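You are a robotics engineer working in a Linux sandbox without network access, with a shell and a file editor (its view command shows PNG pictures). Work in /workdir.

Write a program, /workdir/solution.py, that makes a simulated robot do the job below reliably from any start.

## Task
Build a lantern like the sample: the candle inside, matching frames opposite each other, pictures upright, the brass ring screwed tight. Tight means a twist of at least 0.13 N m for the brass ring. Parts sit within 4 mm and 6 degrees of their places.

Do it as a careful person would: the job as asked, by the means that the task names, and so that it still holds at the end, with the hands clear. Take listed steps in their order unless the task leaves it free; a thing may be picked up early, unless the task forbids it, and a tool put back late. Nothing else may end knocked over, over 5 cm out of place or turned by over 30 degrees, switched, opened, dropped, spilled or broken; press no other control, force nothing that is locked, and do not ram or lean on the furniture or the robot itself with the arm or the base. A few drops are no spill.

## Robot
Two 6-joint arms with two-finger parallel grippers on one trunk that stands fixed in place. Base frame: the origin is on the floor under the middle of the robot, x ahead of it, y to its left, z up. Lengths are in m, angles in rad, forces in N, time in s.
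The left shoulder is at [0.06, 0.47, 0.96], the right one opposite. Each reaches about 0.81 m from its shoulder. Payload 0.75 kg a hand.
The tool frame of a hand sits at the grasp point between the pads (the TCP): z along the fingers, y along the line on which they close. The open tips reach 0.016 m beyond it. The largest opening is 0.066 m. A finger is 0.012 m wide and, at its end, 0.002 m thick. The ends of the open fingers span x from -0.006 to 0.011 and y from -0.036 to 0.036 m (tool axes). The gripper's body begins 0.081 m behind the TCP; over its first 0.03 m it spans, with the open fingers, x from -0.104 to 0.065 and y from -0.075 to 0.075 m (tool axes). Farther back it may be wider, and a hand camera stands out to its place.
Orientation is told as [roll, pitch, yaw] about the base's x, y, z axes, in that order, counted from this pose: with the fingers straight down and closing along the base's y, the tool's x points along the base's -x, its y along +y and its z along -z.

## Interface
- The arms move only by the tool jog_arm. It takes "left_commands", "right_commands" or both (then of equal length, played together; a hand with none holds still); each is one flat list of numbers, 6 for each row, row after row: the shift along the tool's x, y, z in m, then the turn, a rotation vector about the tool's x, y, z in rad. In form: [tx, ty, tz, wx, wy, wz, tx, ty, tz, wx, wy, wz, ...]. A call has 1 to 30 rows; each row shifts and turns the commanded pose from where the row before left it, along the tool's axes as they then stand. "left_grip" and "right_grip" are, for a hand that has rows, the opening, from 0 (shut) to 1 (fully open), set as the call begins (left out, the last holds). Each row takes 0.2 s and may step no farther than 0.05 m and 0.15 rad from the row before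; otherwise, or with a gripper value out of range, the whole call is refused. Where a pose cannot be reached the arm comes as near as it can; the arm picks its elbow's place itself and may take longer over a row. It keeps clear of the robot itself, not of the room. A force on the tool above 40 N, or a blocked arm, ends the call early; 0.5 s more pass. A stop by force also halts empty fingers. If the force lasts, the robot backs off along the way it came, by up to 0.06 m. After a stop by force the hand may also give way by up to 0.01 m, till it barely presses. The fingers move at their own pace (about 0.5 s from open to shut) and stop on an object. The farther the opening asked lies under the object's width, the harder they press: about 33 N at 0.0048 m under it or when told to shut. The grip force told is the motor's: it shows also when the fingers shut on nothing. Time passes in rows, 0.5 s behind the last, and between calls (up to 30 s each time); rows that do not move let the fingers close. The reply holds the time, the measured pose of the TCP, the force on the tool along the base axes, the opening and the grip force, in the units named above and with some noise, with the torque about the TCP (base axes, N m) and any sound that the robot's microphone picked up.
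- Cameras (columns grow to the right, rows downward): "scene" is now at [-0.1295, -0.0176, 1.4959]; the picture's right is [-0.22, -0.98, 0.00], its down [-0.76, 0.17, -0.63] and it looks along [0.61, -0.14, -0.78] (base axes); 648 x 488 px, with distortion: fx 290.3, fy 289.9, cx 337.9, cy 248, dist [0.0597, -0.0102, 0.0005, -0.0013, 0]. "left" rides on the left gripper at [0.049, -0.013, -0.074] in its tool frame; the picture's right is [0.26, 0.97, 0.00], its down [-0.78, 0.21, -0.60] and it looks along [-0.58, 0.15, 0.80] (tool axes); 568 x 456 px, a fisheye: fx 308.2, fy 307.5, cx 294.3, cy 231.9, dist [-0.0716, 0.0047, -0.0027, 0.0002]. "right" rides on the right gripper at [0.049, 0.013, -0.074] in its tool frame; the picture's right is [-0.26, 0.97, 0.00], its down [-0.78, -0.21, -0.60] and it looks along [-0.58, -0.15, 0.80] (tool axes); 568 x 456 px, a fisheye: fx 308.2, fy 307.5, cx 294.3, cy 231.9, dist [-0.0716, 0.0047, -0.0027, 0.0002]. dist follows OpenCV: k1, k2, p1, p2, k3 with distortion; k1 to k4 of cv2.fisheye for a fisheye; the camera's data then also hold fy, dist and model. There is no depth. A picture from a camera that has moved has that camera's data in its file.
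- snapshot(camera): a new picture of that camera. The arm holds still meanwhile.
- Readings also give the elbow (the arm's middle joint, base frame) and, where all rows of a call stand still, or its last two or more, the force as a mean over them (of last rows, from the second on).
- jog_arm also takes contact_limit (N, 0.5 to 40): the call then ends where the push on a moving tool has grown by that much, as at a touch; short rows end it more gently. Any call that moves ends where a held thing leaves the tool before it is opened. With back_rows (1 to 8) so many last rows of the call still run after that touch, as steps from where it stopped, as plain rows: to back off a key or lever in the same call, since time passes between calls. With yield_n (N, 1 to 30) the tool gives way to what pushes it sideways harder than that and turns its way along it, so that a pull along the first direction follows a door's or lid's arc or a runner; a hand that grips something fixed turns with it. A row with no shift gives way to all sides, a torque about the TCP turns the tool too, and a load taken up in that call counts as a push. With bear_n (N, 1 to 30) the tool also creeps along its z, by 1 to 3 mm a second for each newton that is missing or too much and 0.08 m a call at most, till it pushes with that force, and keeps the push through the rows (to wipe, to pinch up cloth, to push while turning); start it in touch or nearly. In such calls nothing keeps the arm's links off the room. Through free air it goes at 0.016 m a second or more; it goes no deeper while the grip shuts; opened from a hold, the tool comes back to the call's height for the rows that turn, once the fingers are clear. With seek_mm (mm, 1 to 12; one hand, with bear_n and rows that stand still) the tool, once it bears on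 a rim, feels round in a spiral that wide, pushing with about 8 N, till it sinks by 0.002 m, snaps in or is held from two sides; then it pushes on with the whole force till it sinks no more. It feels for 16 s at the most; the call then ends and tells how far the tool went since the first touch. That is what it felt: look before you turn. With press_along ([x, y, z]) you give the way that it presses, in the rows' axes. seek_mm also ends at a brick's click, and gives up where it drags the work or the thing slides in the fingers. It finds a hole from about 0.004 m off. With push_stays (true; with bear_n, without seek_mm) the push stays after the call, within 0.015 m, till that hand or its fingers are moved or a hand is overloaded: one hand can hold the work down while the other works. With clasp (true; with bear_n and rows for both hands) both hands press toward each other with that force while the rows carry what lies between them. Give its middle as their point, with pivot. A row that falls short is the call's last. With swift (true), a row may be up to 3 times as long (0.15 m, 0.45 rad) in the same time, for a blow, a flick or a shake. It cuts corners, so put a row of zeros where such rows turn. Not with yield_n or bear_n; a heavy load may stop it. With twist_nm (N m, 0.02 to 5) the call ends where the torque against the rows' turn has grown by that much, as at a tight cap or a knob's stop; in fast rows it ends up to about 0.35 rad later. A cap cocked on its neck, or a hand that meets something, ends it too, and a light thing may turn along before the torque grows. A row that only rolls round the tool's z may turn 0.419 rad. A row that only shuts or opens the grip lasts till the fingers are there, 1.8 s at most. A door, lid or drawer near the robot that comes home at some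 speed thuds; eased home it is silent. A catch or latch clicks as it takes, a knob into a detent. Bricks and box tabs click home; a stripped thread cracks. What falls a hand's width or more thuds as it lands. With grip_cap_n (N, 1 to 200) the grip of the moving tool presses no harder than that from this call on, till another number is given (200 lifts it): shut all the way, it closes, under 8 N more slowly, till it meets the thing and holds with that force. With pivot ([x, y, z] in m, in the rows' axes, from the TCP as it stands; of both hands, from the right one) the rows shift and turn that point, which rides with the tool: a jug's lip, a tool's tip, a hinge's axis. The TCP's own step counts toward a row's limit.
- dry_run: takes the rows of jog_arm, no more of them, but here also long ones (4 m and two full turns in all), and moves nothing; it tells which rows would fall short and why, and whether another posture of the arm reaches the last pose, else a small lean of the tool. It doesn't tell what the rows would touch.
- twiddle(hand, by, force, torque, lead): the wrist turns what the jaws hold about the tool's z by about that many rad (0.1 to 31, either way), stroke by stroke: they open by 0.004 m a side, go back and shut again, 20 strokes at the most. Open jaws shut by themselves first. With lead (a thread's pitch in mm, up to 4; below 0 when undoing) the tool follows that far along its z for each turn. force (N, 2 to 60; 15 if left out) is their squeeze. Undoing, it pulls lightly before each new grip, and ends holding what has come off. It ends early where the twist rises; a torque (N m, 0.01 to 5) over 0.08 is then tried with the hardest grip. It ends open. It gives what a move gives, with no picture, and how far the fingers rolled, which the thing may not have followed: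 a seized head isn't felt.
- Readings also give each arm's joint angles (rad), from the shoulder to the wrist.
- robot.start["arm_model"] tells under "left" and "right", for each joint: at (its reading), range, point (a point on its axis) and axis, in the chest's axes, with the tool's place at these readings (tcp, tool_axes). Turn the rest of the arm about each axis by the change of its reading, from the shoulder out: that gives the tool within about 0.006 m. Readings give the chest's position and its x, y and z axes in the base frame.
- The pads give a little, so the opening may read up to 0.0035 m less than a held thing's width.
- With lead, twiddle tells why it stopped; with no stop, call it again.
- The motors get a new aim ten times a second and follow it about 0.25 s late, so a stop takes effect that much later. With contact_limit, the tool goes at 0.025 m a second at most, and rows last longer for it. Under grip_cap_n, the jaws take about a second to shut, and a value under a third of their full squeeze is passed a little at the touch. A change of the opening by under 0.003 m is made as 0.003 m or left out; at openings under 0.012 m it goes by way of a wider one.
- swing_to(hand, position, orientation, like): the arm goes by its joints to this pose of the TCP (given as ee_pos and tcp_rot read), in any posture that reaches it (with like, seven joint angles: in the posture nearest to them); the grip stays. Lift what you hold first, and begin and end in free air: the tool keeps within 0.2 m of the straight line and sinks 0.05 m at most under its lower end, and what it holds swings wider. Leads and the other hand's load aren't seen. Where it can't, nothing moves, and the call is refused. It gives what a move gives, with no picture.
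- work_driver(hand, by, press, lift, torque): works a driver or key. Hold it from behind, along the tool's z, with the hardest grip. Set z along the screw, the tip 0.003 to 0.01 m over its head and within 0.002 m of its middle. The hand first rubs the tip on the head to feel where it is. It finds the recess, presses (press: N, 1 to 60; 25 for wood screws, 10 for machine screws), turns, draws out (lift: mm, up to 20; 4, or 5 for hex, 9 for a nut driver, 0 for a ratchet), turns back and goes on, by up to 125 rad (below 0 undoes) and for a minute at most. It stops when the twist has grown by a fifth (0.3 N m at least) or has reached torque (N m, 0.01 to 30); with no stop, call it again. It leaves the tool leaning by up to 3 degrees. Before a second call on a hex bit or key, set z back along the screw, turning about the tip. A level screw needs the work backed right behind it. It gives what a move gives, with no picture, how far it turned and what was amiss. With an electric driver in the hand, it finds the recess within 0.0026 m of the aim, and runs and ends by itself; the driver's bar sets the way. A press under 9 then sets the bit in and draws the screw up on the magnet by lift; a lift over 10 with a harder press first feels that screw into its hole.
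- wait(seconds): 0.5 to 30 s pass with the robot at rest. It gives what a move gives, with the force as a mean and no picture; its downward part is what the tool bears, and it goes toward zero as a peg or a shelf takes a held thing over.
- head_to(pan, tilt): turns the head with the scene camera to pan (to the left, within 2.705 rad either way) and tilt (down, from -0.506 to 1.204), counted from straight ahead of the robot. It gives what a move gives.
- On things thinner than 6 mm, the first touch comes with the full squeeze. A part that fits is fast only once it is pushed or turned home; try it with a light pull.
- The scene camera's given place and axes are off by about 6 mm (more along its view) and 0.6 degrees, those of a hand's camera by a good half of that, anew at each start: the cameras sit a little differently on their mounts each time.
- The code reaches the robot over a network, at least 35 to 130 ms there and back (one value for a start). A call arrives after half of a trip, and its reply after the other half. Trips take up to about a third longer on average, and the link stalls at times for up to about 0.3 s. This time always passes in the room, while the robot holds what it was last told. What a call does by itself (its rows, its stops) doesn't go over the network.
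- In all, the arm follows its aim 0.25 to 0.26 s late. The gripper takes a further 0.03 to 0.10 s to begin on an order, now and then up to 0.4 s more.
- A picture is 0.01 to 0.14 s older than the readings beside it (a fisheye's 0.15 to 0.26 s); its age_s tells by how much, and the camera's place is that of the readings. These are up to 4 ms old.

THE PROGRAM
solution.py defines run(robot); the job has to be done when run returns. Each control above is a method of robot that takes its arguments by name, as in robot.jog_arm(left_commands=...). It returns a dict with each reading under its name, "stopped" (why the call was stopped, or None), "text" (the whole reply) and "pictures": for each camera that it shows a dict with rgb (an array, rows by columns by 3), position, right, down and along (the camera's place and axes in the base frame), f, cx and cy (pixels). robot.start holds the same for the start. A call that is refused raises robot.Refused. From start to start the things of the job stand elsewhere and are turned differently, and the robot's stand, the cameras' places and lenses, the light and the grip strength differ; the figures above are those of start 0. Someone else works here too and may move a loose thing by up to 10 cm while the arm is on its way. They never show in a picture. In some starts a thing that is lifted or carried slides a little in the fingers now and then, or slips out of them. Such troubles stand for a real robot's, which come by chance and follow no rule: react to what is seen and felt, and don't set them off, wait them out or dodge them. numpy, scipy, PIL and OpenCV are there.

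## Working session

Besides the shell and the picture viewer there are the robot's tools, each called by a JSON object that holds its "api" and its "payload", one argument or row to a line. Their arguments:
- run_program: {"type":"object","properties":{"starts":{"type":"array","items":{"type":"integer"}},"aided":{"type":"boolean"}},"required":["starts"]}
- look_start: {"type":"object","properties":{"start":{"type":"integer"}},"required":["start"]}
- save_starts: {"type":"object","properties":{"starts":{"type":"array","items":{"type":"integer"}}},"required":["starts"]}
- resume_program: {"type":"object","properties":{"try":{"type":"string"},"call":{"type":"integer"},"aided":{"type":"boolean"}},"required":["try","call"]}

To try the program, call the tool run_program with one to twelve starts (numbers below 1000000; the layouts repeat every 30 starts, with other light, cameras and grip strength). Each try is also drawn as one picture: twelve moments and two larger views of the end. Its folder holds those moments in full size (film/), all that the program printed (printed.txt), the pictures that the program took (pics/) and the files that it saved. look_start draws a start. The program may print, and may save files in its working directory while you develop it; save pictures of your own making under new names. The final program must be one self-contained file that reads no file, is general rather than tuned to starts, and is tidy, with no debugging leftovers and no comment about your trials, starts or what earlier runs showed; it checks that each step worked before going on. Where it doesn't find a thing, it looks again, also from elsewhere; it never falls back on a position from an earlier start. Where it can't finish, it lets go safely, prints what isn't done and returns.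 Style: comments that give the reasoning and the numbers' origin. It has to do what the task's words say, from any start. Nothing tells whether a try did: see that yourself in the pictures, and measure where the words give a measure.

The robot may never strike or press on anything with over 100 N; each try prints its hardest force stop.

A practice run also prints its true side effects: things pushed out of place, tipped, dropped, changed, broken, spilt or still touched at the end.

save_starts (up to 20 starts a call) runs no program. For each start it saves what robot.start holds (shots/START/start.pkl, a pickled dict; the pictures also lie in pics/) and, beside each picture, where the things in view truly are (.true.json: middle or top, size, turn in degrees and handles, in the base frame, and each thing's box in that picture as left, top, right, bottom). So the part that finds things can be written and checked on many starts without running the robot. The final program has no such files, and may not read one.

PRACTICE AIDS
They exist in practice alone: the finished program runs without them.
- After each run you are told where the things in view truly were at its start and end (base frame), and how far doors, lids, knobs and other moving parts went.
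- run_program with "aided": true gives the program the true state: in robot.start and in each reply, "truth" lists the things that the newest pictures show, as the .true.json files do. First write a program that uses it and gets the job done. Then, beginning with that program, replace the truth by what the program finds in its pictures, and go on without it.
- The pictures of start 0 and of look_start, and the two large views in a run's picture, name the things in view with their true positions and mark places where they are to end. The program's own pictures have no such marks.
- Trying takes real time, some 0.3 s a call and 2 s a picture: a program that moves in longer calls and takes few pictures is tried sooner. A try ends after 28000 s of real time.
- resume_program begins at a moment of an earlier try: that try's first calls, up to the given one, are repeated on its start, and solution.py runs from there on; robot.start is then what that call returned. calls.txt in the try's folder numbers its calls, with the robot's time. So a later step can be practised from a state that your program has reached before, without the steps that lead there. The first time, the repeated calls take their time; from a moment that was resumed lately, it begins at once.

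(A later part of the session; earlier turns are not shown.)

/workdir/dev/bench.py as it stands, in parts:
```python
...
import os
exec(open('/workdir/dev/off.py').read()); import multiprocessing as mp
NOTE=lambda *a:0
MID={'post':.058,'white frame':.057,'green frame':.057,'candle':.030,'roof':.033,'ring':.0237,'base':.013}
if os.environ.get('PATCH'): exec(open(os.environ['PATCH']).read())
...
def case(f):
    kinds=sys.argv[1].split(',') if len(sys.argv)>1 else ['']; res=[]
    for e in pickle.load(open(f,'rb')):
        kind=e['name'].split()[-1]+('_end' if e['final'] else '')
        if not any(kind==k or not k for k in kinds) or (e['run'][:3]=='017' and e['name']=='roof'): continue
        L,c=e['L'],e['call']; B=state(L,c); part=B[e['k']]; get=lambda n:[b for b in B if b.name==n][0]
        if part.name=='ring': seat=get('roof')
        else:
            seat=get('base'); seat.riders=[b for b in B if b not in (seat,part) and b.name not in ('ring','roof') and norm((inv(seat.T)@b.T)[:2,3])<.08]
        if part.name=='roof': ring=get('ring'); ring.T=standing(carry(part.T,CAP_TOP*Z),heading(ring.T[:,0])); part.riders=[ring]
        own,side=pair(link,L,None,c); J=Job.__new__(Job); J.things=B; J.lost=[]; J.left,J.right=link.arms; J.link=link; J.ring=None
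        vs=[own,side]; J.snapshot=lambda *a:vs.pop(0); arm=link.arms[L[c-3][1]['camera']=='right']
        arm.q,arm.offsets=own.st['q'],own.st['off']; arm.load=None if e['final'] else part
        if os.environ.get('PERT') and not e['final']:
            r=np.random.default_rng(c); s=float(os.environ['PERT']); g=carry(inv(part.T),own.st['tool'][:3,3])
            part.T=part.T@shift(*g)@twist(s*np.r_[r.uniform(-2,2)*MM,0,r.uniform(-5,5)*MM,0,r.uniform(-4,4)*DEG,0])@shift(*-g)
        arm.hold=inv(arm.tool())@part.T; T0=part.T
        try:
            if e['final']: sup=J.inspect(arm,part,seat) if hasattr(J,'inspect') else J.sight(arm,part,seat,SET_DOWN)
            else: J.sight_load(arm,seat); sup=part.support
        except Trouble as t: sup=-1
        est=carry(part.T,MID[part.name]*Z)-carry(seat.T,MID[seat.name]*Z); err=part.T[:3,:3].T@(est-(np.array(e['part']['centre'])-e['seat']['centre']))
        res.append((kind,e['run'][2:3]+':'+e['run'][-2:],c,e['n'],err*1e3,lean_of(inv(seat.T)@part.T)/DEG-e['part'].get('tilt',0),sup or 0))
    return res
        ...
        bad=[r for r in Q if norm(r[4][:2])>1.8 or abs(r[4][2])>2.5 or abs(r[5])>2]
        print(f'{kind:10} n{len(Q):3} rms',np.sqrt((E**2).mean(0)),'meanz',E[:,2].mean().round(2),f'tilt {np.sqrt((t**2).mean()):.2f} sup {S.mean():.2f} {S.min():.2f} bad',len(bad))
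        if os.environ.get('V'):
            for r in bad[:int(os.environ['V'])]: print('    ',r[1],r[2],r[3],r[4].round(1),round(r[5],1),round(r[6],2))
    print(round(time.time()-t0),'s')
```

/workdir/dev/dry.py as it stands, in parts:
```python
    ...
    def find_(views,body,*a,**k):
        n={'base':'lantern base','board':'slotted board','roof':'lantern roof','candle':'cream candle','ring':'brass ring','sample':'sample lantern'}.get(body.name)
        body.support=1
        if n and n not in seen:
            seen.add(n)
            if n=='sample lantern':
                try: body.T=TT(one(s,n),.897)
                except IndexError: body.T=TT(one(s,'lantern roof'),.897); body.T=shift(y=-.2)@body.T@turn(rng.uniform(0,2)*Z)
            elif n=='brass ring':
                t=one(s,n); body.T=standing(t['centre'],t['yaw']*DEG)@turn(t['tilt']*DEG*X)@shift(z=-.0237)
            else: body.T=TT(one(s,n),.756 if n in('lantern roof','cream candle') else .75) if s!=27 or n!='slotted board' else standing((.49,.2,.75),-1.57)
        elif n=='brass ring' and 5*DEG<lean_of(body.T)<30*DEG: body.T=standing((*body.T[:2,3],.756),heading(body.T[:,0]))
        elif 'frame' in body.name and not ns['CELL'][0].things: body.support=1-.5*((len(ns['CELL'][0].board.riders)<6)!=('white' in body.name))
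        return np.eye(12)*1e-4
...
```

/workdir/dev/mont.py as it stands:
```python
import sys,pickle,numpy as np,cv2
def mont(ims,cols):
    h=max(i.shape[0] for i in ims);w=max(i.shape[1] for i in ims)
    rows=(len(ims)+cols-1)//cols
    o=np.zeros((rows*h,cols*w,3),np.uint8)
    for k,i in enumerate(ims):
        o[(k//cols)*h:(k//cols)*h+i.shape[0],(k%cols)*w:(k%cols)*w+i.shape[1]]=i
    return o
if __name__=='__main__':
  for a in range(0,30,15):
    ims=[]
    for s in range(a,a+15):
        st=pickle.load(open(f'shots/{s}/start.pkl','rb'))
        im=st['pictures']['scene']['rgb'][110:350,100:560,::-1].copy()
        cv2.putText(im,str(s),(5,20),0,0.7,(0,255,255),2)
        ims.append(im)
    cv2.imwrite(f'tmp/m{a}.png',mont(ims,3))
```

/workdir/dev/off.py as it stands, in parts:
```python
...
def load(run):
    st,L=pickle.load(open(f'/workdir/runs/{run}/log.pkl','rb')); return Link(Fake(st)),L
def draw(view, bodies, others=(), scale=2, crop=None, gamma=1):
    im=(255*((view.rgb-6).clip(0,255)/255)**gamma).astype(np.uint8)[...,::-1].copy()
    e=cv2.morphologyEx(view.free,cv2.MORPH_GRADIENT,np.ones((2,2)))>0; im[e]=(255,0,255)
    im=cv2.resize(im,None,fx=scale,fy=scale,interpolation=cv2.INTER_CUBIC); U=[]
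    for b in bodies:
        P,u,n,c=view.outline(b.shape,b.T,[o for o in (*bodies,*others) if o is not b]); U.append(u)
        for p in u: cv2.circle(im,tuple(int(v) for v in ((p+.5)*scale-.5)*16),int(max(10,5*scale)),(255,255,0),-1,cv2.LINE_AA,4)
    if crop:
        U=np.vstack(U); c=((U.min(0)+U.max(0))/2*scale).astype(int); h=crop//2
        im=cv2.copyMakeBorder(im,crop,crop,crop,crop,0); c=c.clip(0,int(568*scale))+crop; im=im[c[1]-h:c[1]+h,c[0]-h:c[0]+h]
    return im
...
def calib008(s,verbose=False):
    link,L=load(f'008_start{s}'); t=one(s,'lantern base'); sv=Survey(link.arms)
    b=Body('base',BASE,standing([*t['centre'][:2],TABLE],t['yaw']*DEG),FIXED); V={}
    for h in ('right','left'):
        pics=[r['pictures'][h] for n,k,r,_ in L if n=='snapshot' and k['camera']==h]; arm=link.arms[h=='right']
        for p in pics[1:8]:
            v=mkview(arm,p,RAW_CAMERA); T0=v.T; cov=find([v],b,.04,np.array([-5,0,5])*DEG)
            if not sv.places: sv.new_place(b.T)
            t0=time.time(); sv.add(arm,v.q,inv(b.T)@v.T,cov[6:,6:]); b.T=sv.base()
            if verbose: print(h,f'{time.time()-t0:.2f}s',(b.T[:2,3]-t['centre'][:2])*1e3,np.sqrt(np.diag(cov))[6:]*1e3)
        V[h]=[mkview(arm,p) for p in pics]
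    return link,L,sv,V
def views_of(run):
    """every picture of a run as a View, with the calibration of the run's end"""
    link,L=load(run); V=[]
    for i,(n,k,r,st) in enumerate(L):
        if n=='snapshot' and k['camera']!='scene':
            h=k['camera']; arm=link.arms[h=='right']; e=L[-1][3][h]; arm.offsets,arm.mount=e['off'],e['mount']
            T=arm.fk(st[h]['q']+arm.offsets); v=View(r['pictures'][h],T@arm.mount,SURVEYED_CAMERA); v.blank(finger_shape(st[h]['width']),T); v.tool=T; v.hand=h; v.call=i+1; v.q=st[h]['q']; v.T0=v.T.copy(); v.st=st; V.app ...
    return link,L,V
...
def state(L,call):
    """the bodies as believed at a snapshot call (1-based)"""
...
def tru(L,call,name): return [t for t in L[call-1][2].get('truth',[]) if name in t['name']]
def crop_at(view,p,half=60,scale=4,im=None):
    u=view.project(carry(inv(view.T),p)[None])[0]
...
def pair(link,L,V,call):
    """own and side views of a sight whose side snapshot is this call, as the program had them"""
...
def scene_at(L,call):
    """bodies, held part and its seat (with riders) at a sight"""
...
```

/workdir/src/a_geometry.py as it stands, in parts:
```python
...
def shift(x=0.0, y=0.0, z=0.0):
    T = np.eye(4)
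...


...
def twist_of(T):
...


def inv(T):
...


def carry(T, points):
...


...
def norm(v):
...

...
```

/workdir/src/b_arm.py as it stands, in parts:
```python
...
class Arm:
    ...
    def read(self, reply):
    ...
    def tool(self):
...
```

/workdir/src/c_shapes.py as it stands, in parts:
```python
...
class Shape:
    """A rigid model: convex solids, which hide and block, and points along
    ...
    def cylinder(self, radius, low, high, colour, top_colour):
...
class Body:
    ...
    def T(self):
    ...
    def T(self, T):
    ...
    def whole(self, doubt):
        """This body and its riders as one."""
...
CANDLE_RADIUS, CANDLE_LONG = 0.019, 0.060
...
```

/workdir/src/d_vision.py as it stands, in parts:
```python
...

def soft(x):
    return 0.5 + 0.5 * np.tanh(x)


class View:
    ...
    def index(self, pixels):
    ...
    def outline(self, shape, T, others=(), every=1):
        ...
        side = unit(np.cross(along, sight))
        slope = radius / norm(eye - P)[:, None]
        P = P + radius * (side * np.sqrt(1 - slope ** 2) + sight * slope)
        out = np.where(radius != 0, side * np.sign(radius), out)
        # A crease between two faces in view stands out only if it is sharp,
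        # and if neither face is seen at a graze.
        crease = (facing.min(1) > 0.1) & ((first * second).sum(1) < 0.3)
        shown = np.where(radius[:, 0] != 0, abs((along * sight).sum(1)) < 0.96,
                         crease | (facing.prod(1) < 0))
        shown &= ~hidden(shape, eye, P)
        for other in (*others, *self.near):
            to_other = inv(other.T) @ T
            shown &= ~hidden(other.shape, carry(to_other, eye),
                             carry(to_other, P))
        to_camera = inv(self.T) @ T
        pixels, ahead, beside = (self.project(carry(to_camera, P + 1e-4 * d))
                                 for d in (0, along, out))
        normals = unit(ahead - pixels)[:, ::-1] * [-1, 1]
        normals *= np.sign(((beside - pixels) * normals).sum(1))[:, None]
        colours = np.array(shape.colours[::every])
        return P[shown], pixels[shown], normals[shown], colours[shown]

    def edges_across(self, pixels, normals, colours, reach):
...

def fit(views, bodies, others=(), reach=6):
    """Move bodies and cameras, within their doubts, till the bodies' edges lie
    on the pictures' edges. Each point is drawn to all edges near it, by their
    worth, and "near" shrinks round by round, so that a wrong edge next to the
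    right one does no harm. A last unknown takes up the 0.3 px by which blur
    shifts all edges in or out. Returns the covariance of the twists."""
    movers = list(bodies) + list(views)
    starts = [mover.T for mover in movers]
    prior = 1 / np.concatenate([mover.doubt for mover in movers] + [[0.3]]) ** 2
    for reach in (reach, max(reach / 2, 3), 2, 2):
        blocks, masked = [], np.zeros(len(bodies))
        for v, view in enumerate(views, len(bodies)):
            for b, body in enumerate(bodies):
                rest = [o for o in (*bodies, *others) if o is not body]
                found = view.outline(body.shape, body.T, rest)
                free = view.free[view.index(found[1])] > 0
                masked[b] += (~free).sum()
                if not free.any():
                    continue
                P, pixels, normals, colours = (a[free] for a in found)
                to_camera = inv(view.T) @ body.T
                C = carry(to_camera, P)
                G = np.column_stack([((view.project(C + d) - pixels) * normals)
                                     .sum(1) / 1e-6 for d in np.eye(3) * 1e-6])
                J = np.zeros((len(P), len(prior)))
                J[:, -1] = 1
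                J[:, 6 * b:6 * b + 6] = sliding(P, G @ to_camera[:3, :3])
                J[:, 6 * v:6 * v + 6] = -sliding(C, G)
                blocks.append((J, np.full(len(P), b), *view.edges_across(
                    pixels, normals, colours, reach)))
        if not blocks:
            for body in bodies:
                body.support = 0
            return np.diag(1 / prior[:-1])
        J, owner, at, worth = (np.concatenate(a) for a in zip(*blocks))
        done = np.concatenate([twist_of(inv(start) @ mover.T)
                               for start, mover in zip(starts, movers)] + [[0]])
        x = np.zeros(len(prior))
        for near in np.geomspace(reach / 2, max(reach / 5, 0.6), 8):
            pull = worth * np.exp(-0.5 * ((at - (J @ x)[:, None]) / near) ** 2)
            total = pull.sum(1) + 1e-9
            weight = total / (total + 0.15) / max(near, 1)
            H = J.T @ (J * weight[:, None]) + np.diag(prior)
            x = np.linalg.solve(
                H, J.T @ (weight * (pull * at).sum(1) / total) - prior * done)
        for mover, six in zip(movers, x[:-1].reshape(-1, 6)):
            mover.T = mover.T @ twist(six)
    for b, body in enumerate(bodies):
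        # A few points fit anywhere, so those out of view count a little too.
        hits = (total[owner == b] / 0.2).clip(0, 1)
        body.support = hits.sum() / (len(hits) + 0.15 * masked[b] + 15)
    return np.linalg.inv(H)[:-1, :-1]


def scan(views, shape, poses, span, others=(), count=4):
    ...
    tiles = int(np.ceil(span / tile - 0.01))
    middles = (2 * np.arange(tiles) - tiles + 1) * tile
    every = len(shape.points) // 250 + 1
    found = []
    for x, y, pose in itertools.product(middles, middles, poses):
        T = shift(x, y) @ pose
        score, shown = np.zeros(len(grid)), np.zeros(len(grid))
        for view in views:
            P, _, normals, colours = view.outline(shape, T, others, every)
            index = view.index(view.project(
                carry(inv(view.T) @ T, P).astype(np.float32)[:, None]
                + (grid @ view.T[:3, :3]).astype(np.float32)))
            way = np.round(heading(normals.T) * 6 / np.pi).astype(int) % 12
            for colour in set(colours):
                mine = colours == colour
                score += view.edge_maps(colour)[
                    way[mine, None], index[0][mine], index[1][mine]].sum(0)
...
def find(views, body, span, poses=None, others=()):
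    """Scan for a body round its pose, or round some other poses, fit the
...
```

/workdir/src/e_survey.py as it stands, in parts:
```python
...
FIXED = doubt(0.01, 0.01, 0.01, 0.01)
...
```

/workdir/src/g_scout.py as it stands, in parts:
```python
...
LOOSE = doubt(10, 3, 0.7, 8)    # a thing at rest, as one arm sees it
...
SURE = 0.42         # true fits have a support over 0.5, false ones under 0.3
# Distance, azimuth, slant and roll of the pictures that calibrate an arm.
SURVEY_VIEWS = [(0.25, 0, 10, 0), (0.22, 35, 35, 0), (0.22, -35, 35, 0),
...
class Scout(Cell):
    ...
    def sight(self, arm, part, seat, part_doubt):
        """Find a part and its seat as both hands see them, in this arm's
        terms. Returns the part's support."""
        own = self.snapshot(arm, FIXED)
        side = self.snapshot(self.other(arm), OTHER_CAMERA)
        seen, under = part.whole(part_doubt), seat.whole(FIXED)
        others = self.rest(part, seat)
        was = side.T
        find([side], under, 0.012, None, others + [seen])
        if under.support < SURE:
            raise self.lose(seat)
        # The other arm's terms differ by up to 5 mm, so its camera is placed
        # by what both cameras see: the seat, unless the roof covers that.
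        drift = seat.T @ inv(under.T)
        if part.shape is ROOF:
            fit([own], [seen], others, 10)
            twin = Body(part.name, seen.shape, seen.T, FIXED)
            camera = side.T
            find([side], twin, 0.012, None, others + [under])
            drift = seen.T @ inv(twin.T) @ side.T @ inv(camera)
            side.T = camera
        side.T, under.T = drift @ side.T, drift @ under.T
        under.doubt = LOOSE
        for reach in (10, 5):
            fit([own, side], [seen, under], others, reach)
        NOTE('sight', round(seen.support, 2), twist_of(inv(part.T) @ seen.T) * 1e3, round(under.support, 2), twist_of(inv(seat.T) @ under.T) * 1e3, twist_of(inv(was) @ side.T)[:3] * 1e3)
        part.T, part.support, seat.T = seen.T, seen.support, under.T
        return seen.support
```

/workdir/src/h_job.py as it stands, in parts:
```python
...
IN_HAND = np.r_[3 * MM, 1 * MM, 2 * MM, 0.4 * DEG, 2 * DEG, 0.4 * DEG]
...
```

View /workdir/tmp/a.png

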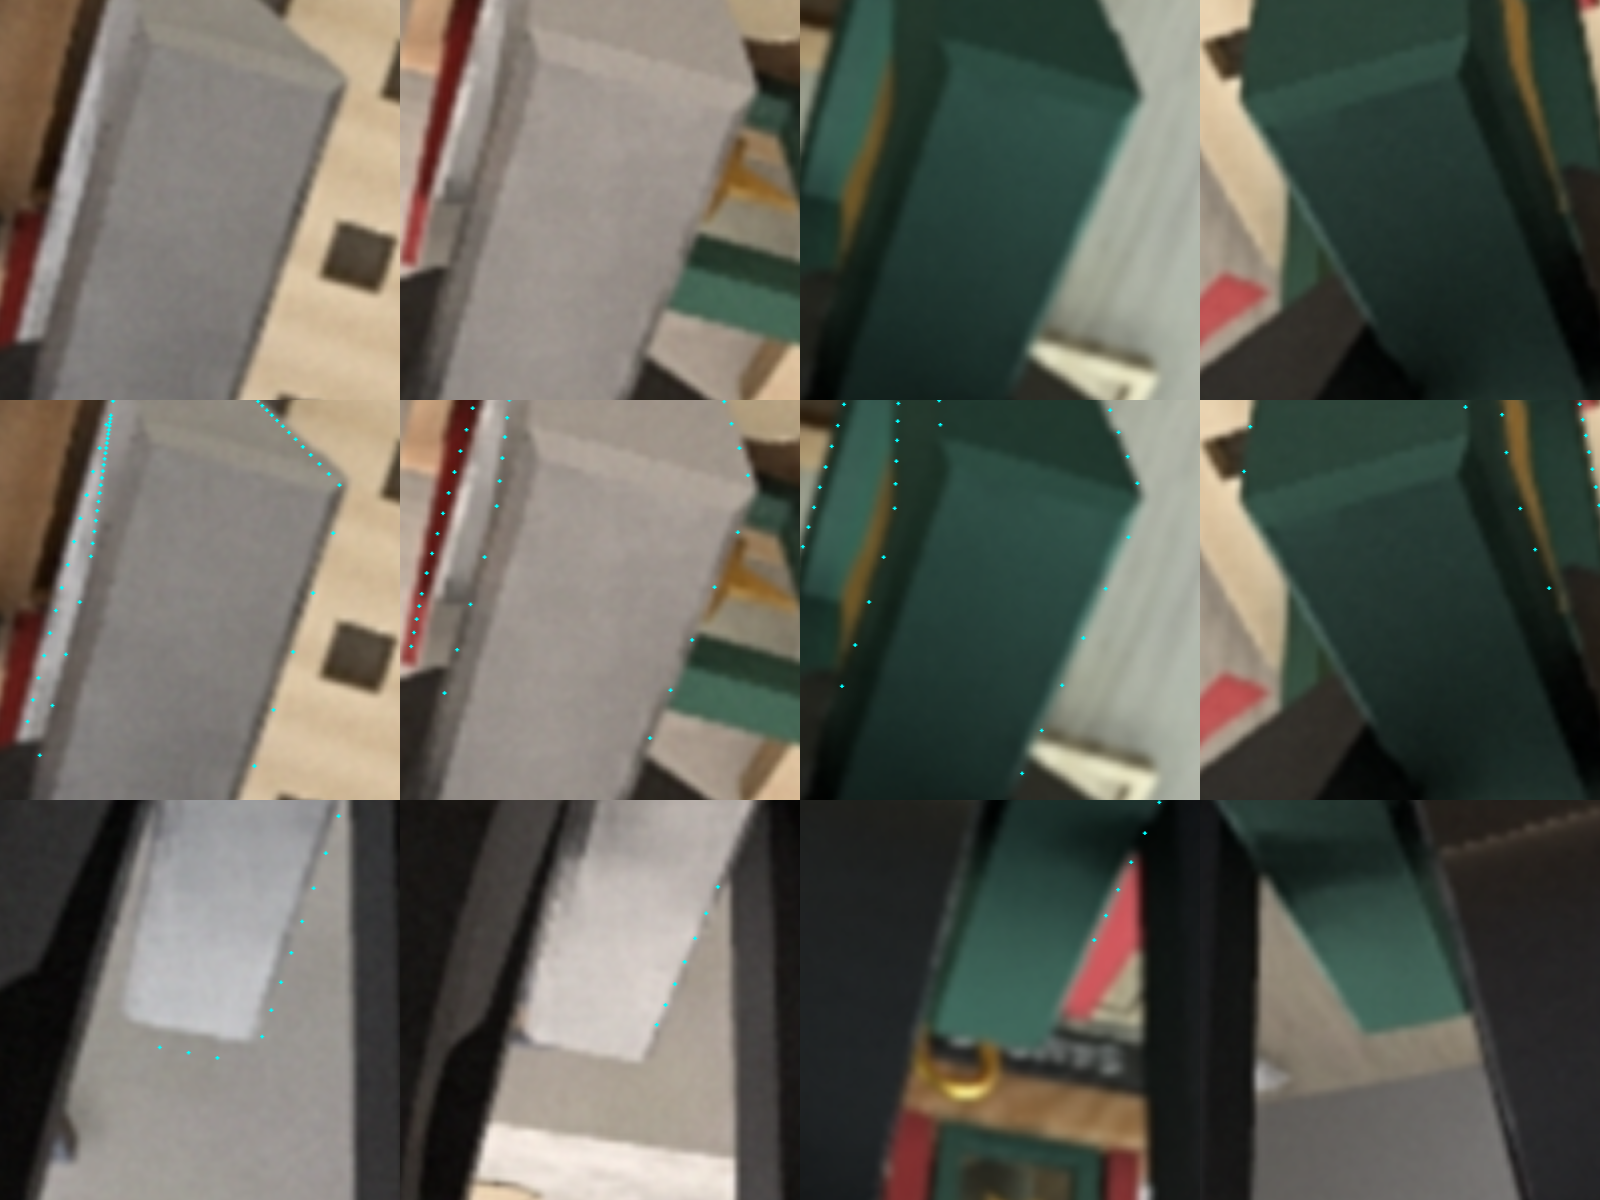

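```bash
cd /workdir; python3 - <<'E'
def sub(f,a,b):
    s=open(f).read(); assert s.count(a)==1,(f,a,s.count(a)); open(f,'w').write(s.replace(a,b))
d='src/d_vision.py'
sub(d,"crease | (facing.prod(1) < 0))","crease | ((facing.max(1) > P_GRAZE) & (facing.min(1) < 0)))")
sub(d,"        return P[shown], pixels[shown], normals[shown], colours[shown]\n","""        # Points crowd on an edge that is seen end on, and then count less.
        shares = (norm(ahead - pixels) * 40 / P_PX).clip(0, P_MAX)
        return [a[shown] for a in (P, pixels, normals, colours, shares)]
""")
sub(d,"P, pixels, normals, colours = (a[free] for a in found)","P, pixels, normals, colours, shares = (a[free] for a in found)")
sub(d,"blocks.append((J, np.full(len(P), b), *view","blocks.append((J, np.full(len(P), b), shares, *view")
sub(d,"J, owner, at, worth = (","J, owner, shares, at, worth = (")
sub(d,"weight = total / (total + 0.15) / max(near, 1)","weight = shares * total / (total + 0.15) / max(near, 1)")
sub(d,"""        hits = (total[owner == b] / 0.2).clip(0, 1)
        body.support = hits.sum() / (len(hits) + 0.15 * masked[b] + 15)""","""        mine = shares * (owner == b)
        body.support = (mine @ (total / 0.2).clip(0, 1)
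                        / (mine.sum() + 0.15 * masked[b] + 15))""")
sub(d,"P, _, normals, colours = view","P, _, normals, colours, _ = view")
sub(d,"def soft(x):","P_GRAZE, P_PX, P_MAX = 0, 0.01, 1\n\n\ndef soft(x):")
sub('dev/off.py',"P,u,n,c=view.outline","P,u,n,c,_=view.outline")
E
export OMP_NUM_THREADS=1
for p in "0,4,1" "0.1,0.01,1" "0.1,4,1" "0.2,4,1" "0.1,4,2"; do echo "P_GRAZE,P_PX,P_MAX=$p" | tee tmp/p.py; PATCH=tmp/p.py python3 dev/bench.py frame,frame_end | head -2; done
```

```text
P_GRAZE,P_PX,P_MAX=0,4,1
frame      n 66 rms [1.02 0.74 3.82] meanz 1.72 tilt 0.94 sup 0.65 0.47 bad 21
frame_end  n 21 rms [0.73 0.45 1.22] meanz 0.77 tilt 1.96 sup 0.66 0.55 bad 2
P_GRAZE,P_PX,P_MAX=0.1,0.01,1
frame      n 66 rms [1.3  0.93 4.26] meanz 1.9 tilt 0.86 sup 0.63 0.47 bad 20
frame_end  n 21 rms [0.89 0.66 2.8 ] meanz 0.38 tilt 1.96 sup 0.66 0.53 bad 3
P_GRAZE,P_PX,P_MAX=0.1,4,1
frame      n 66 rms [1.11 0.88 4.19] meanz 1.77 tilt 0.83 sup 0.62 0.42 bad 20
frame_end  n 21 rms [0.93 0.56 1.38] meanz 0.54 tilt 2.17 sup 0.65 0.49 bad 2
P_GRAZE,P_PX,P_MAX=0.2,4,1
frame      n 66 rms [1.36 1.09 3.73] meanz 1.71 tilt 1.00 sup 0.60 0.35 bad 30
frame_end  n 21 rms [0.87 0.74 2.79] meanz 0.17 tilt 2.03 sup 0.64 0.41 bad 3
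P_GRAZE,P_PX,P_MAX=0.1,4,2
frame      n 66 rms [1.04 0.92 4.19] meanz 1.59 tilt 0.80 sup 0.65 0.42 bad 20
frame_end  n 21 rms [0.89 0.58 1.08] meanz 0.47 tilt 2.14 sup 0.68 0.53 bad 1
```

```bash
cd /workdir; export OMP_NUM_THREADS=1; echo "P_GRAZE,P_PX,P_MAX=0,4,1.5" > tmp/p.py; V=30 PATCH=tmp/p.py python3 dev/bench.py frame,frame_end
```

```text
frame      n 66 rms [1.01 0.73 3.83] meanz 1.66 tilt 0.98 sup 0.67 0.51 bad 20
     7:33 594 2 [-0.3  0.5  2.5] -0.4 0.72
     7:33 684 3 [-2.1 -0.7  3.3] 0.9 0.62
     7:34 616 2 [-1.4 -0.7  3.9] 1.1 0.79
     7:34 698 1 [2.5 0.2 1. ] -0.5 0.78
     8:35 581 2 [-1.4 -0.4  1. ] 2.2 0.58
     8:35 618 1 [-1.7 -1.1  1.3] 0.5 0.64
     8:35 635 3 [ 0.  -1.9  5.5] -2.1 0.62
     8:35 644 4 [-0.4 -2.   4.7] -0.9 0.56
     8:35 730 4 [-1.   1.7  0.4] -0.2 0.74
     8:35 834 2 [-0.4 -1.4  4.1] 0.4 0.61
     8:35 852 4 [ 2.  -0.2  3.5] -3.9 0.51
     8:35 924 3 [ 1.9 -1.1 -1.6] -1.9 0.56
     8:35 1014 3 [ 1.8 -0.9 -1.8] -2.3 0.6
     8:38 616 2 [0.5 0.9 2.6] 0.6 0.72
     8:38 685 1 [-0.4  0.7 14.5] -0.7 0.53
     8:38 693 2 [-0.7 -0.3 19.7] -0.5 0.57
     8:38 702 3 [-1.4 -0.6 10.8] -1.9 0.59
     8:38 712 4 [-0.7 -0.2  7.3] 0.2 0.58
     8:40 583 2 [-0.1 -0.3  3.2] 0.8 0.67
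     8:40 647 1 [0.3 0.3 2.8] -0.1 0.79
frame_end  n 21 rms [0.75 0.47 1.06] meanz 0.63 tilt 1.96 sup 0.68 0.58 bad 1
     8:35 1046 6 [-2.4  0.4 -2.8] -8.8 0.61
49 s
```

```bash
cd /workdir; cat > tmp/w.py <<'E'
exec(open('/workdir/dev/off.py').read())
P_GRAZE,P_PX,P_MAX=0,4,1.5
ims=[]
for run,c in (('017_start34',616),('018_start35',834),('018_start40',583)):
    link,L,V=views_of(run)
    own,side=pair(link,L,V,c); B,part,seat=scene_at(L,c); others=[b for b in B if b is not part and b is not seat and b not in seat.riders]
    seen,under=part.whole(IN_HAND),seat.whole(FIXED); find([side],under,.012,None,others+[seen]); d=seat.T@inv(under.T); side.T,under.T=d@side.T,seat.T; under.doubt=LOOSE
    for r in (10,5): fit([own,side],[seen,under],others,r)
    print(twist_of(inv(part.T)@seen.T)*1e3,seen.support)
    side.rgb=(side.rgb-6)*(250/np.percentile(side.rgb,99))+6
    p=carry(seen.T,[0,0,.035]); im=draw(side,[seen],others+[under],scale=4)
    ims.append(np.vstack([crop_at(side,p,70,4),crop_at(side,p,70,4,im)]))
cv2.imwrite('/workdir/tmp/a.png',np.hstack(ims))
E
python3 tmp/w.py
```

```text
[  0.61   1.64   0.83  23.92 -16.54  -6.22] 0.788473360772892
[ 0.64 -0.4   4.06 -0.36 -4.72 -5.08] 0.6114246036921923
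[-0.13  0.13  1.59  3.49 -2.52  0.23] 0.6684376364101392
```

View /workdir/tmp/a.png

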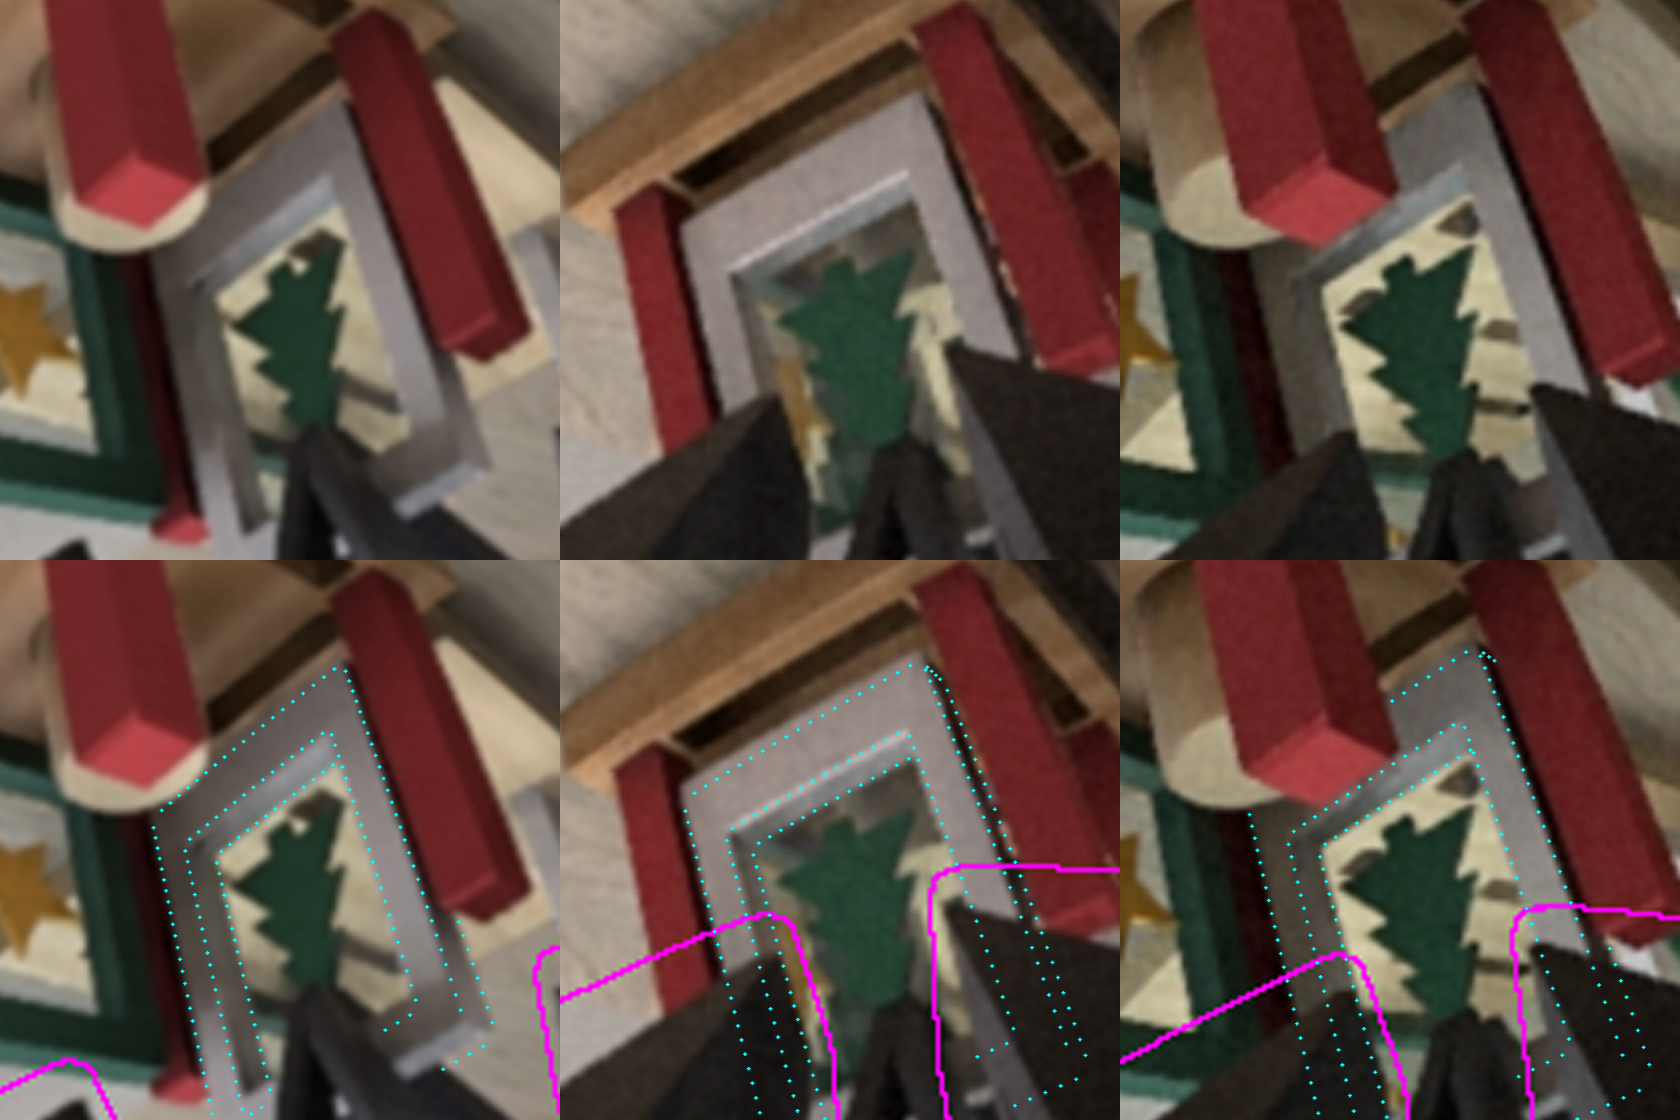

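```bash
cd /workdir; cat > dev/bench_make.py <<'E'
# collects the sights of aided runs with their truth into tmp/bench_RUN.pkl: chains from a grasp on
exec(open('/workdir/dev/off.py').read())
KEY={'post':'square post','white frame':'tree','green frame':'star','candle':'candle','roof':'lantern roof','ring':'brass'}
MID={'post':.058,'white frame':.057,'green frame':.057,'candle':.030,'roof':.033,'ring':.0237,'base':.013}
for run in sys.argv[1:]:
    link,L=load(run); out=[]; n=0; hold=None
    notes=open(f'/workdir/runs/{run}/notes.txt').read().split('\n'); last=None; fresh=False
    for i,l in enumerate(notes):
        if '] width' in l: n=0; hold=None; fresh=True
        if 'TROUBLE' in l: fresh=False
        if '] down' in l and out and not out[-1]['final'] and out[-1]['call']>int(l[1:l.index(']')])-8:
            c=int(l[1:l.index(']')]); out[-1]['down']=L[c-1][3][out[-1]['hand']]['tool']
        if '] sight' not in l: continue
        c=int(l[1:l.index(']')]); final='] final' in notes[i+1]; th=L[c-1][3]['things']; k=[j for j,t in enumerate(th) if t[2]]
        if k: last=k[0]
        n+=1; hand=L[c-3][1]['camera']
        if hold is None: hold=L[c-1][3][hand]['hold']
        if (n>2 or not fresh) and not final: continue
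        name=th[last][0]; T=th[last][1]; mid=carry(T,MID[name]*Z)
        tr=L[c-1][2].get('truth',[])+L[c-3][2].get('truth',[])
        a=[t for t in tr if KEY[name] in t['name']]; b=[t for t in tr if t['name']==('lantern roof' if name=='ring' else 'lantern base')]
        if not a or not b: continue
        a=min(a,key=lambda t:norm(t['centre']-mid))
        if norm(a['centre']-mid)>.03 or (name!='ring' and norm(np.subtract(a['centre'],b[0]['centre'])[:2])>.08): continue
        if not final and th[last][0]!='roof' and np.subtract(a['centre'],b[0]['centre'])[2]<.06 and n==1 and 'frame' in name: continue
        out.append(dict(run=run,call=c,final=final,k=last,name=name,n=n,part=a,seat=b[0],hold=hold,hand=hand,L={c-3:L[c-3][:2]+({'pictures':L[c-3][2]['pictures']},L[c-3][3]),c-1:L[c-1][:2]+({'pictures':L[c-1][2]['pictures']},L[c-1][3])}))
    pickle.dump(out,open(f'/workdir/tmp/bench_{run}.pkl','wb')); print(run,len(out),sum('down' in e for e in out),end='; ')
E
python3 dev/bench_make.py 017_start3{1,3,4,5} 018_start3{1,5,8} 018_start40
python3 - <<'E'
def sub(f,a,b):
    s=open(f).read(); assert s.count(a)==1,(f,a,s.count(a)); open(f,'w').write(s.replace(a,b))
b='dev/bench.py'
sub(b,"        if os.environ.get('PERT')","        if not e['final']: part.T=own.st['tool']@e['hold']\n        if os.environ.get('PERT')")
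sub(b,"arm.hold=inv(arm.tool())@part.T;","arm.hold=arm.taken=inv(arm.tool())@part.T;")
sub(b,"        res.append((kind,","""        foot=np.full(3,np.nan)
        if 'down' in e and part.name!='ring':
            F=inv(seat.T)@e['down']@arm.hold; p=F[:3,3]; foot=F[:3,:3].T@(p-np.r_[np.round(p[:2]/.05)*.05,.122 if part.name=='roof' else .014])*1e3
        res.append((kind,""")
sub(b,"sup or 0))","sup or 0,foot))")
sub(b,"bad',len(bad))","bad',len(bad),'foot',np.sqrt(np.nanmean(np.array([r[7] for r in Q]+[[0,0,0]])**2,0)),np.nanmax(abs(np.array([r[7] for r in Q]+[[0,0,0]])),0).round(1))")
sub(b,"round(r[6],2))","round(r[6],2),r[7].round(1))")
d='src/d_vision.py'
sub(d,"def fit(views, bodies, others=(), reach=6):","def fit(views, bodies, others=(), reaches=(6, 3, 2, 2)):")
sub(d,"for reach in (reach, max(reach / 2, 3), 2, 2):","for reach in reaches:")
sub(d,"P_GRAZE, P_PX, P_MAX = 0, 0.01, 1","P_GRAZE, P_PX, P_MAX, P_REACH = 0, 4, 1.5, (10, 5, 3, 2, 2)")
g='src/g_scout.py'
sub(g,"""        for reach in (10, 5):
            fit([own, side], [seen, under], others, reach)
""","""        fit([own, side], [seen, under], others, P_REACH)
""")
sub(g,"fit([own], [seen], others, 10)","fit([own], [seen], others, P_REACH)")
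E
export OMP_NUM_THREADS=1
for p in "IN_HAND=IN_HAND*1e-3" "IN_HAND=IN_HAND/10" "IN_HAND=IN_HAND/5" "IN_HAND=IN_HAND/2.5" "pass" "IN_HAND=IN_HAND/5;P_REACH=(6,3,2,2)"; do echo "$p" | tee tmp/p.py; PATCH=tmp/p.py python3 dev/bench.py frame,post,candle,ring | head -4; done
```

```text
017_start31 5 1; 017_start33 32 7; 017_start34 31 7; 017_start35 5 1; 018_start31 3 1; 018_start35 33 4; 018_start38 27 7; 018_start40 35 11; IN_HAND=IN_HAND*1e-3
candle     n 16 rms [1.61 0.38 5.02] meanz -4.88 tilt 1.33 sup 0.27 0.14 bad 15 foot [0.75 0.33 4.3 ] [1.1 0.6 5.3]
frame      n 38 rms [2.18 1.01 1.42] meanz 0.27 tilt 2.46 sup 0.54 0.25 bad 17 foot [4.69 2.6  1.59] [13.7  4.9  4.9]
post       n 40 rms [0.82 0.49 1.14] meanz 0.63 tilt 0.69 sup 0.74 0.56 bad 4 foot [1.34 0.66 1.02] [2.3 1.5 2.7]
ring       n 14 rms [1.11 0.53 1.96] meanz -0.87 tilt 0.46 sup 0.52 0.36 bad 3 foot [0. 0. 0.] [0. 0. 0.]
IN_HAND=IN_HAND/10
candle     n 16 rms [1.85 0.38 4.85] meanz -4.63 tilt 1.32 sup 0.31 0.17 bad 15 foot [0.87 0.3  4.19] [1.5 0.5 5.3]
frame      n 38 rms [2.06 1.   1.35] meanz 0.28 tilt 2.46 sup 0.59 0.27 bad 17 foot [4.5  2.61 1.55] [13.2  5.   4.8]
post       n 40 rms [0.7  0.45 1.08] meanz 0.62 tilt 0.65 sup 0.79 0.66 bad 3 foot [1.05 0.62 0.9 ] [2.  1.3 2.5]
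ring       n 14 rms [1.13 0.59 1.67] meanz -0.43 tilt 0.49 sup 0.60 0.42 bad 3 foot [0. 0. 0.] [0. 0. 0.]
IN_HAND=IN_HAND/5
candle     n 16 rms [2.01 0.66 4.02] meanz -3.72 tilt 1.25 sup 0.41 0.33 bad 14 foot [0.85 0.26 3.48] [1.4 0.5 4.8]
frame      n 38 rms [1.91 1.01 1.39] meanz 0.48 tilt 2.38 sup 0.61 0.30 bad 16 foot [4.25 2.62 1.5 ] [12.8  5.   4.9]
post       n 40 rms [0.57 0.46 0.76] meanz 0.5 tilt 0.48 sup 0.82 0.72 bad 0 foot [0.82 0.61 0.61] [1.7 1.2 1.5]
ring       n 14 rms [0.7  0.72 1.08] meanz 0.31 tilt 0.50 sup 0.68 0.56 bad 1 foot [0. 0. 0.] [0. 0. 0.]
IN_HAND=IN_HAND/2.5
candle     n 16 rms [1.66 0.68 3.05] meanz -2.77 tilt 1.33 sup 0.46 0.36 bad 12 foot [0.6  0.32 2.6 ] [1.1 0.5 4.1]
frame      n 38 rms [1.57 0.95 1.4 ] meanz 0.85 tilt 2.26 sup 0.66 0.33 bad 9 foot [3.33 2.37 1.12] [10.8  5.8  2.7]
post       n 40 rms [0.54 0.47 0.72] meanz 0.48 tilt 0.46 sup 0.83 0.72 bad 0 foot [0.87 0.6  0.53] [1.9 1.  1.1]
ring       n 14 rms [0.53 0.67 1.09] meanz 0.95 tilt 0.47 sup 0.71 0.66 bad 0 foot [0. 0. 0.] [0. 0. 0.]
pass
candle     n 16 rms [1.5  0.67 2.78] meanz -2.51 tilt 1.34 sup 0.47 0.41 bad 11 foot [0.52 0.35 2.28] [0.9 0.5 3.6]
frame      n 38 rms [1.03 0.64 1.5 ] meanz 0.98 tilt 1.19 sup 0.69 0.52 bad 8 foot [1.27 1.57 1.5 ] [3.9 3.4 3.3]
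post       n 40 rms [0.54 0.46 0.74] meanz 0.44 tilt 0.48 sup 0.83 0.72 bad 0 foot [0.83 0.62 0.48] [2.  1.  0.8]
ring       n 14 rms [0.57 0.64 1.33] meanz 1.25 tilt 0.52 sup 0.70 0.66 bad 0 foot [0. 0. 0.] [0. 0. 0.]
IN_HAND=IN_HAND/5;P_REACH=(6,3,2,2)
candle     n 16 rms [1.91 0.44 4.34] meanz -3.95 tilt 1.25 sup 0.39 0.22 bad 14 foot [0.9  0.23 3.71] [1.6 0.4 4.8]
frame      n 38 rms [1.96 1.01 1.4 ] meanz 0.47 tilt 2.38 sup 0.61 0.31 bad 16 foot [4.31 2.63 1.5 ] [13.   5.   4.9]
post       n 40 rms [0.57 0.46 0.76] meanz 0.5 tilt 0.48 sup 0.82 0.72 bad 0 foot [0.8  0.61 0.61] [1.7 1.2 1.5]
ring       n 14 rms [0.64 1.11 1.13] meanz 0.34 tilt 0.50 sup 0.68 0.56 bad 2 foot [0. 0. 0.] [0. 0. 0.]
```

```bash
cd /workdir; export OMP_NUM_THREADS=1
echo "IN_HAND=IN_HAND*1e-3" > tmp/p.py; V=20 PATCH=tmp/p.py python3 dev/bench.py frame; echo pass > tmp/p.py;  V=20 PATCH=tmp/p.py python3 dev/bench.py frame
for c in 0.054 0.056 0.058; do echo "CANDLE=Shape().cylinder(CANDLE_RADIUS,0,$c,'tan','cream')" | tee tmp/p.py; PATCH=tmp/p.py python3 dev/bench.py candle,candle_end | head -2; done
```

```text
frame      n 38 rms [2.18 1.01 1.42] meanz 0.27 tilt 2.46 sup 0.54 0.25 bad 17 foot [4.69 2.6  1.59] [13.7  4.9  4.9]
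     7:34 572 1 [1.1 1.7 0. ] -0.2 0.61 [nan nan nan]
     7:34 580 2 [0.7 2.1 1.3] 1.0 0.48 [0.2 3.6 0.8]
     7:34 608 1 [-0.5 -2.4 -0.2] -2.6 0.42 [nan nan nan]
     7:34 616 2 [-2.7 -0.2  4.8] -0.2 0.58 [-2.1 -4.9  4.9]
     7:34 698 1 [3.  2.4 0.1] -2.8 0.36 [nan nan nan]
     7:34 706 2 [ 3.3  3.1 -0. ] 1.2 0.34 [ 2.9  4.8 -0.7]
     8:35 573 1 [ 2.1 -0.2 -0.7] -3.0 0.61 [nan nan nan]
     8:35 581 2 [ 1.8 -0.9 -0.6] 2.6 0.5 [nan nan nan]
     8:35 618 1 [-1.  -0.6  2.6] 0.6 0.49 [nan nan nan]
     8:35 626 2 [-0.7  0.1  3.3] 0.3 0.49 [nan nan nan]
     8:35 915 2 [ 1.9 -0.1 -0.9] -0.7 0.54 [nan nan nan]
     8:38 572 1 [-6.7 -0.8  2.7] -8.3 0.25 [nan nan nan]
     8:38 580 2 [-6.8 -0.7  3.2] 9.5 0.28 [-13.7  -2.3   1.6]
     8:40 611 1 [-1.  -0.2  0.1] -2.5 0.49 [nan nan nan]
     8:40 619 2 [-1.4 -0.  -0.9] 2.1 0.46 [-3.6 -1.  -0.9]
     8:40 647 1 [3.3 0.5 0.2] -3.5 0.58 [nan nan nan]
     8:40 655 2 [ 3.7 -0.  -0.2] 3.3 0.54 [ 8.  2. -1.]
16 s
frame      n 38 rms [1.03 0.64 1.5 ] meanz 0.98 tilt 1.19 sup 0.69 0.52 bad 8 foot [1.27 1.57 1.5 ] [3.9 3.4 3.3]
     7:34 616 2 [-1.4 -0.7  3.7] 1.0 0.78 [ 0.1 -2.3  3.3]
     7:34 698 1 [2.4 0.2 1.2] -0.6 0.78 [nan nan nan]
     8:35 618 1 [-1.7 -1.1  1.3] 0.5 0.64 [nan nan nan]
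     8:35 626 2 [-1.4 -0.4  2.7] 1.7 0.55 [nan nan nan]
     8:35 915 2 [ 3.2 -0.4 -1.3] 1.3 0.6 [nan nan nan]
     8:38 580 2 [-0.2  0.1  1. ] 6.3 0.52 [-3.9 -0.6 -0.3]
     8:40 583 2 [-0.1 -0.3  3. ] 0.7 0.67 [ 1.1 -3.4  3.3]
     8:40 647 1 [0.3 0.3 2.7] -0.2 0.79 [nan nan nan]
15 s
CANDLE=Shape().cylinder(CANDLE_RADIUS,0,0.054,'tan','cream')
candle     n 16 rms [1.16 0.38 1.38] meanz -0.13 tilt 1.92 sup 0.40 0.28 bad 8 foot [0.82 0.52 1.32] [2.  0.9 2.1]
candle_end n  8 rms [0.93 0.64 4.33] meanz 4.02 tilt 0.63 sup 0.51 0.43 bad 8 foot [0. 0. 0.] [0. 0. 0.]
CANDLE=Shape().cylinder(CANDLE_RADIUS,0,0.056,'tan','cream')
candle     n 16 rms [0.92 0.39 1.45] meanz 1.36 tilt 1.46 sup 0.46 0.32 bad 4 foot [0.73 0.44 1.97] [1.5 0.7 3.3]
candle_end n  8 rms [0.93 0.65 2.62] meanz 2.06 tilt 0.66 sup 0.52 0.44 bad 5 foot [0. 0. 0.] [0. 0. 0.]
CANDLE=Shape().cylinder(CANDLE_RADIUS,0,0.058,'tan','cream')
candle     n 16 rms [1.02 0.44 0.97] meanz 0.01 tilt 1.02 sup 0.51 0.43 bad 1 foot [0.46 0.42 1.16] [1.  0.7 2.4]
candle_end n  8 rms [0.93 0.65 1.63] meanz 0.09 tilt 0.66 sup 0.52 0.44 bad 1 foot [0. 0. 0.] [0. 0. 0.]
```

```bash
cd /workdir; export OMP_NUM_THREADS=1
for c in "0.018,0.019" "0.0185,0.019" "0.018,0.018"; do cat > tmp/p.py <<E
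rt,rb=$c
CANDLE=Shape().cylinder(CANDLE_RADIUS,0,0.060,'tan','cream'); CANDLE.points[32:64,:2]*=rt/.019; CANDLE.points[:32,:2]*=rb/.019
E
echo $c; PATCH=tmp/p.py python3 dev/bench.py candle,candle_end | head -2; done
cat > tmp/w.py <<'E'
exec(open('/workdir/dev/off.py').read())
ims=[]
for run,c in (('018_start35',1107),('018_start40',688),('018_start40',735)):
    link,L,V=views_of(run)
    own,side=pair(link,L,V,c); B=state(L,c); get=lambda n:[b for b in B if b.name==n][0]; part,seat=get('roof'),get('base')
    # put the roof where the truth has it, relative to the base
    a,b=tru(L,c,'lantern roof')[0],tru(L,c,'lantern base')[0]
    seat.riders=[x for x in B if x not in (seat,part) and x.name!='ring' and norm((inv(seat.T)@x.T)[:2,3])<.08]; under=seat.whole(FIXED)
    find([side],under,.012,None,[part]); print(under.support,a,b['centre'])
    part.T=shift(*(carry(under.T,.013*Z)+np.subtract(a['centre'],b['centre'])-carry(part.T,.033*Z)))@part.T
    side.rgb=(side.rgb-6)*(250/np.percentile(side.rgb,99))+6
    p=carry(under.T,[0,0,.11]); im=draw(side,[part,under],[],scale=3)
    ims.append(np.vstack([crop_at(side,p,105,3)[60:-60],crop_at(side,p,105,3,im)[60:-60]]))
cv2.imwrite('/workdir/tmp/a.png',np.hstack(ims))
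E
python3 tmp/w.py
```

```text
0.018,0.019
candle     n 16 rms [0.46 0.46 0.71] meanz -0.45 tilt 0.62 sup 0.56 0.49 bad 0 foot [0.43 0.37 0.6 ] [1.  0.6 0.9]
candle_end n  8 rms [0.49 0.54 0.26] meanz -0.06 tilt 0.43 sup 0.68 0.64 bad 0 foot [0. 0. 0.] [0. 0. 0.]
0.0185,0.019
candle     n 16 rms [0.76 0.55 1.5 ] meanz -1.3 tilt 0.98 sup 0.52 0.43 bad 1 foot [0.4  0.35 0.94] [0.8 0.6 1.9]
candle_end n  8 rms [0.49 0.55 1.04] meanz -0.95 tilt 0.77 sup 0.63 0.59 bad 0 foot [0. 0. 0.] [0. 0. 0.]
0.018,0.018
candle     n 16 rms [0.59 0.52 0.67] meanz -0.37 tilt 1.09 sup 0.52 0.45 bad 0 foot [0.88 0.52 0.68] [1.6 1.  1. ]
candle_end n  8 rms [0.49 0.54 0.26] meanz -0.06 tilt 0.43 sup 0.68 0.64 bad 0 foot [0. 0. 0.] [0. 0. 0.]
0.6451524385388877 {'name': 'lantern roof', 'centre': [0.283, 0.055, 0.93], 'size': [0.146, 0.146, 0.066], 'yaw': -2.0, 'tilt': 1, 'foot_top_z': [0.895, 0.965]} [0.282, 0.053, 0.763]
0.6301373767376836 {'name': 'lantern roof', 'centre': [0.364, 0.014, 0.929], 'size': [0.146, 0.146, 0.066], 'yaw': 0.0, 'tilt': 1, 'foot_top_z': [0.895, 0.964]} [0.368, 0.011, 0.763]
0.5895100064230726 {'name': 'lantern roof', 'centre': [0.366, 0.013, 0.905], 'size': [0.146, 0.146, 0.066], 'yaw': 0.0, 'tilt': 0, 'foot_top_z': [0.872, 0.938]} [0.368, 0.011, 0.763]
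```

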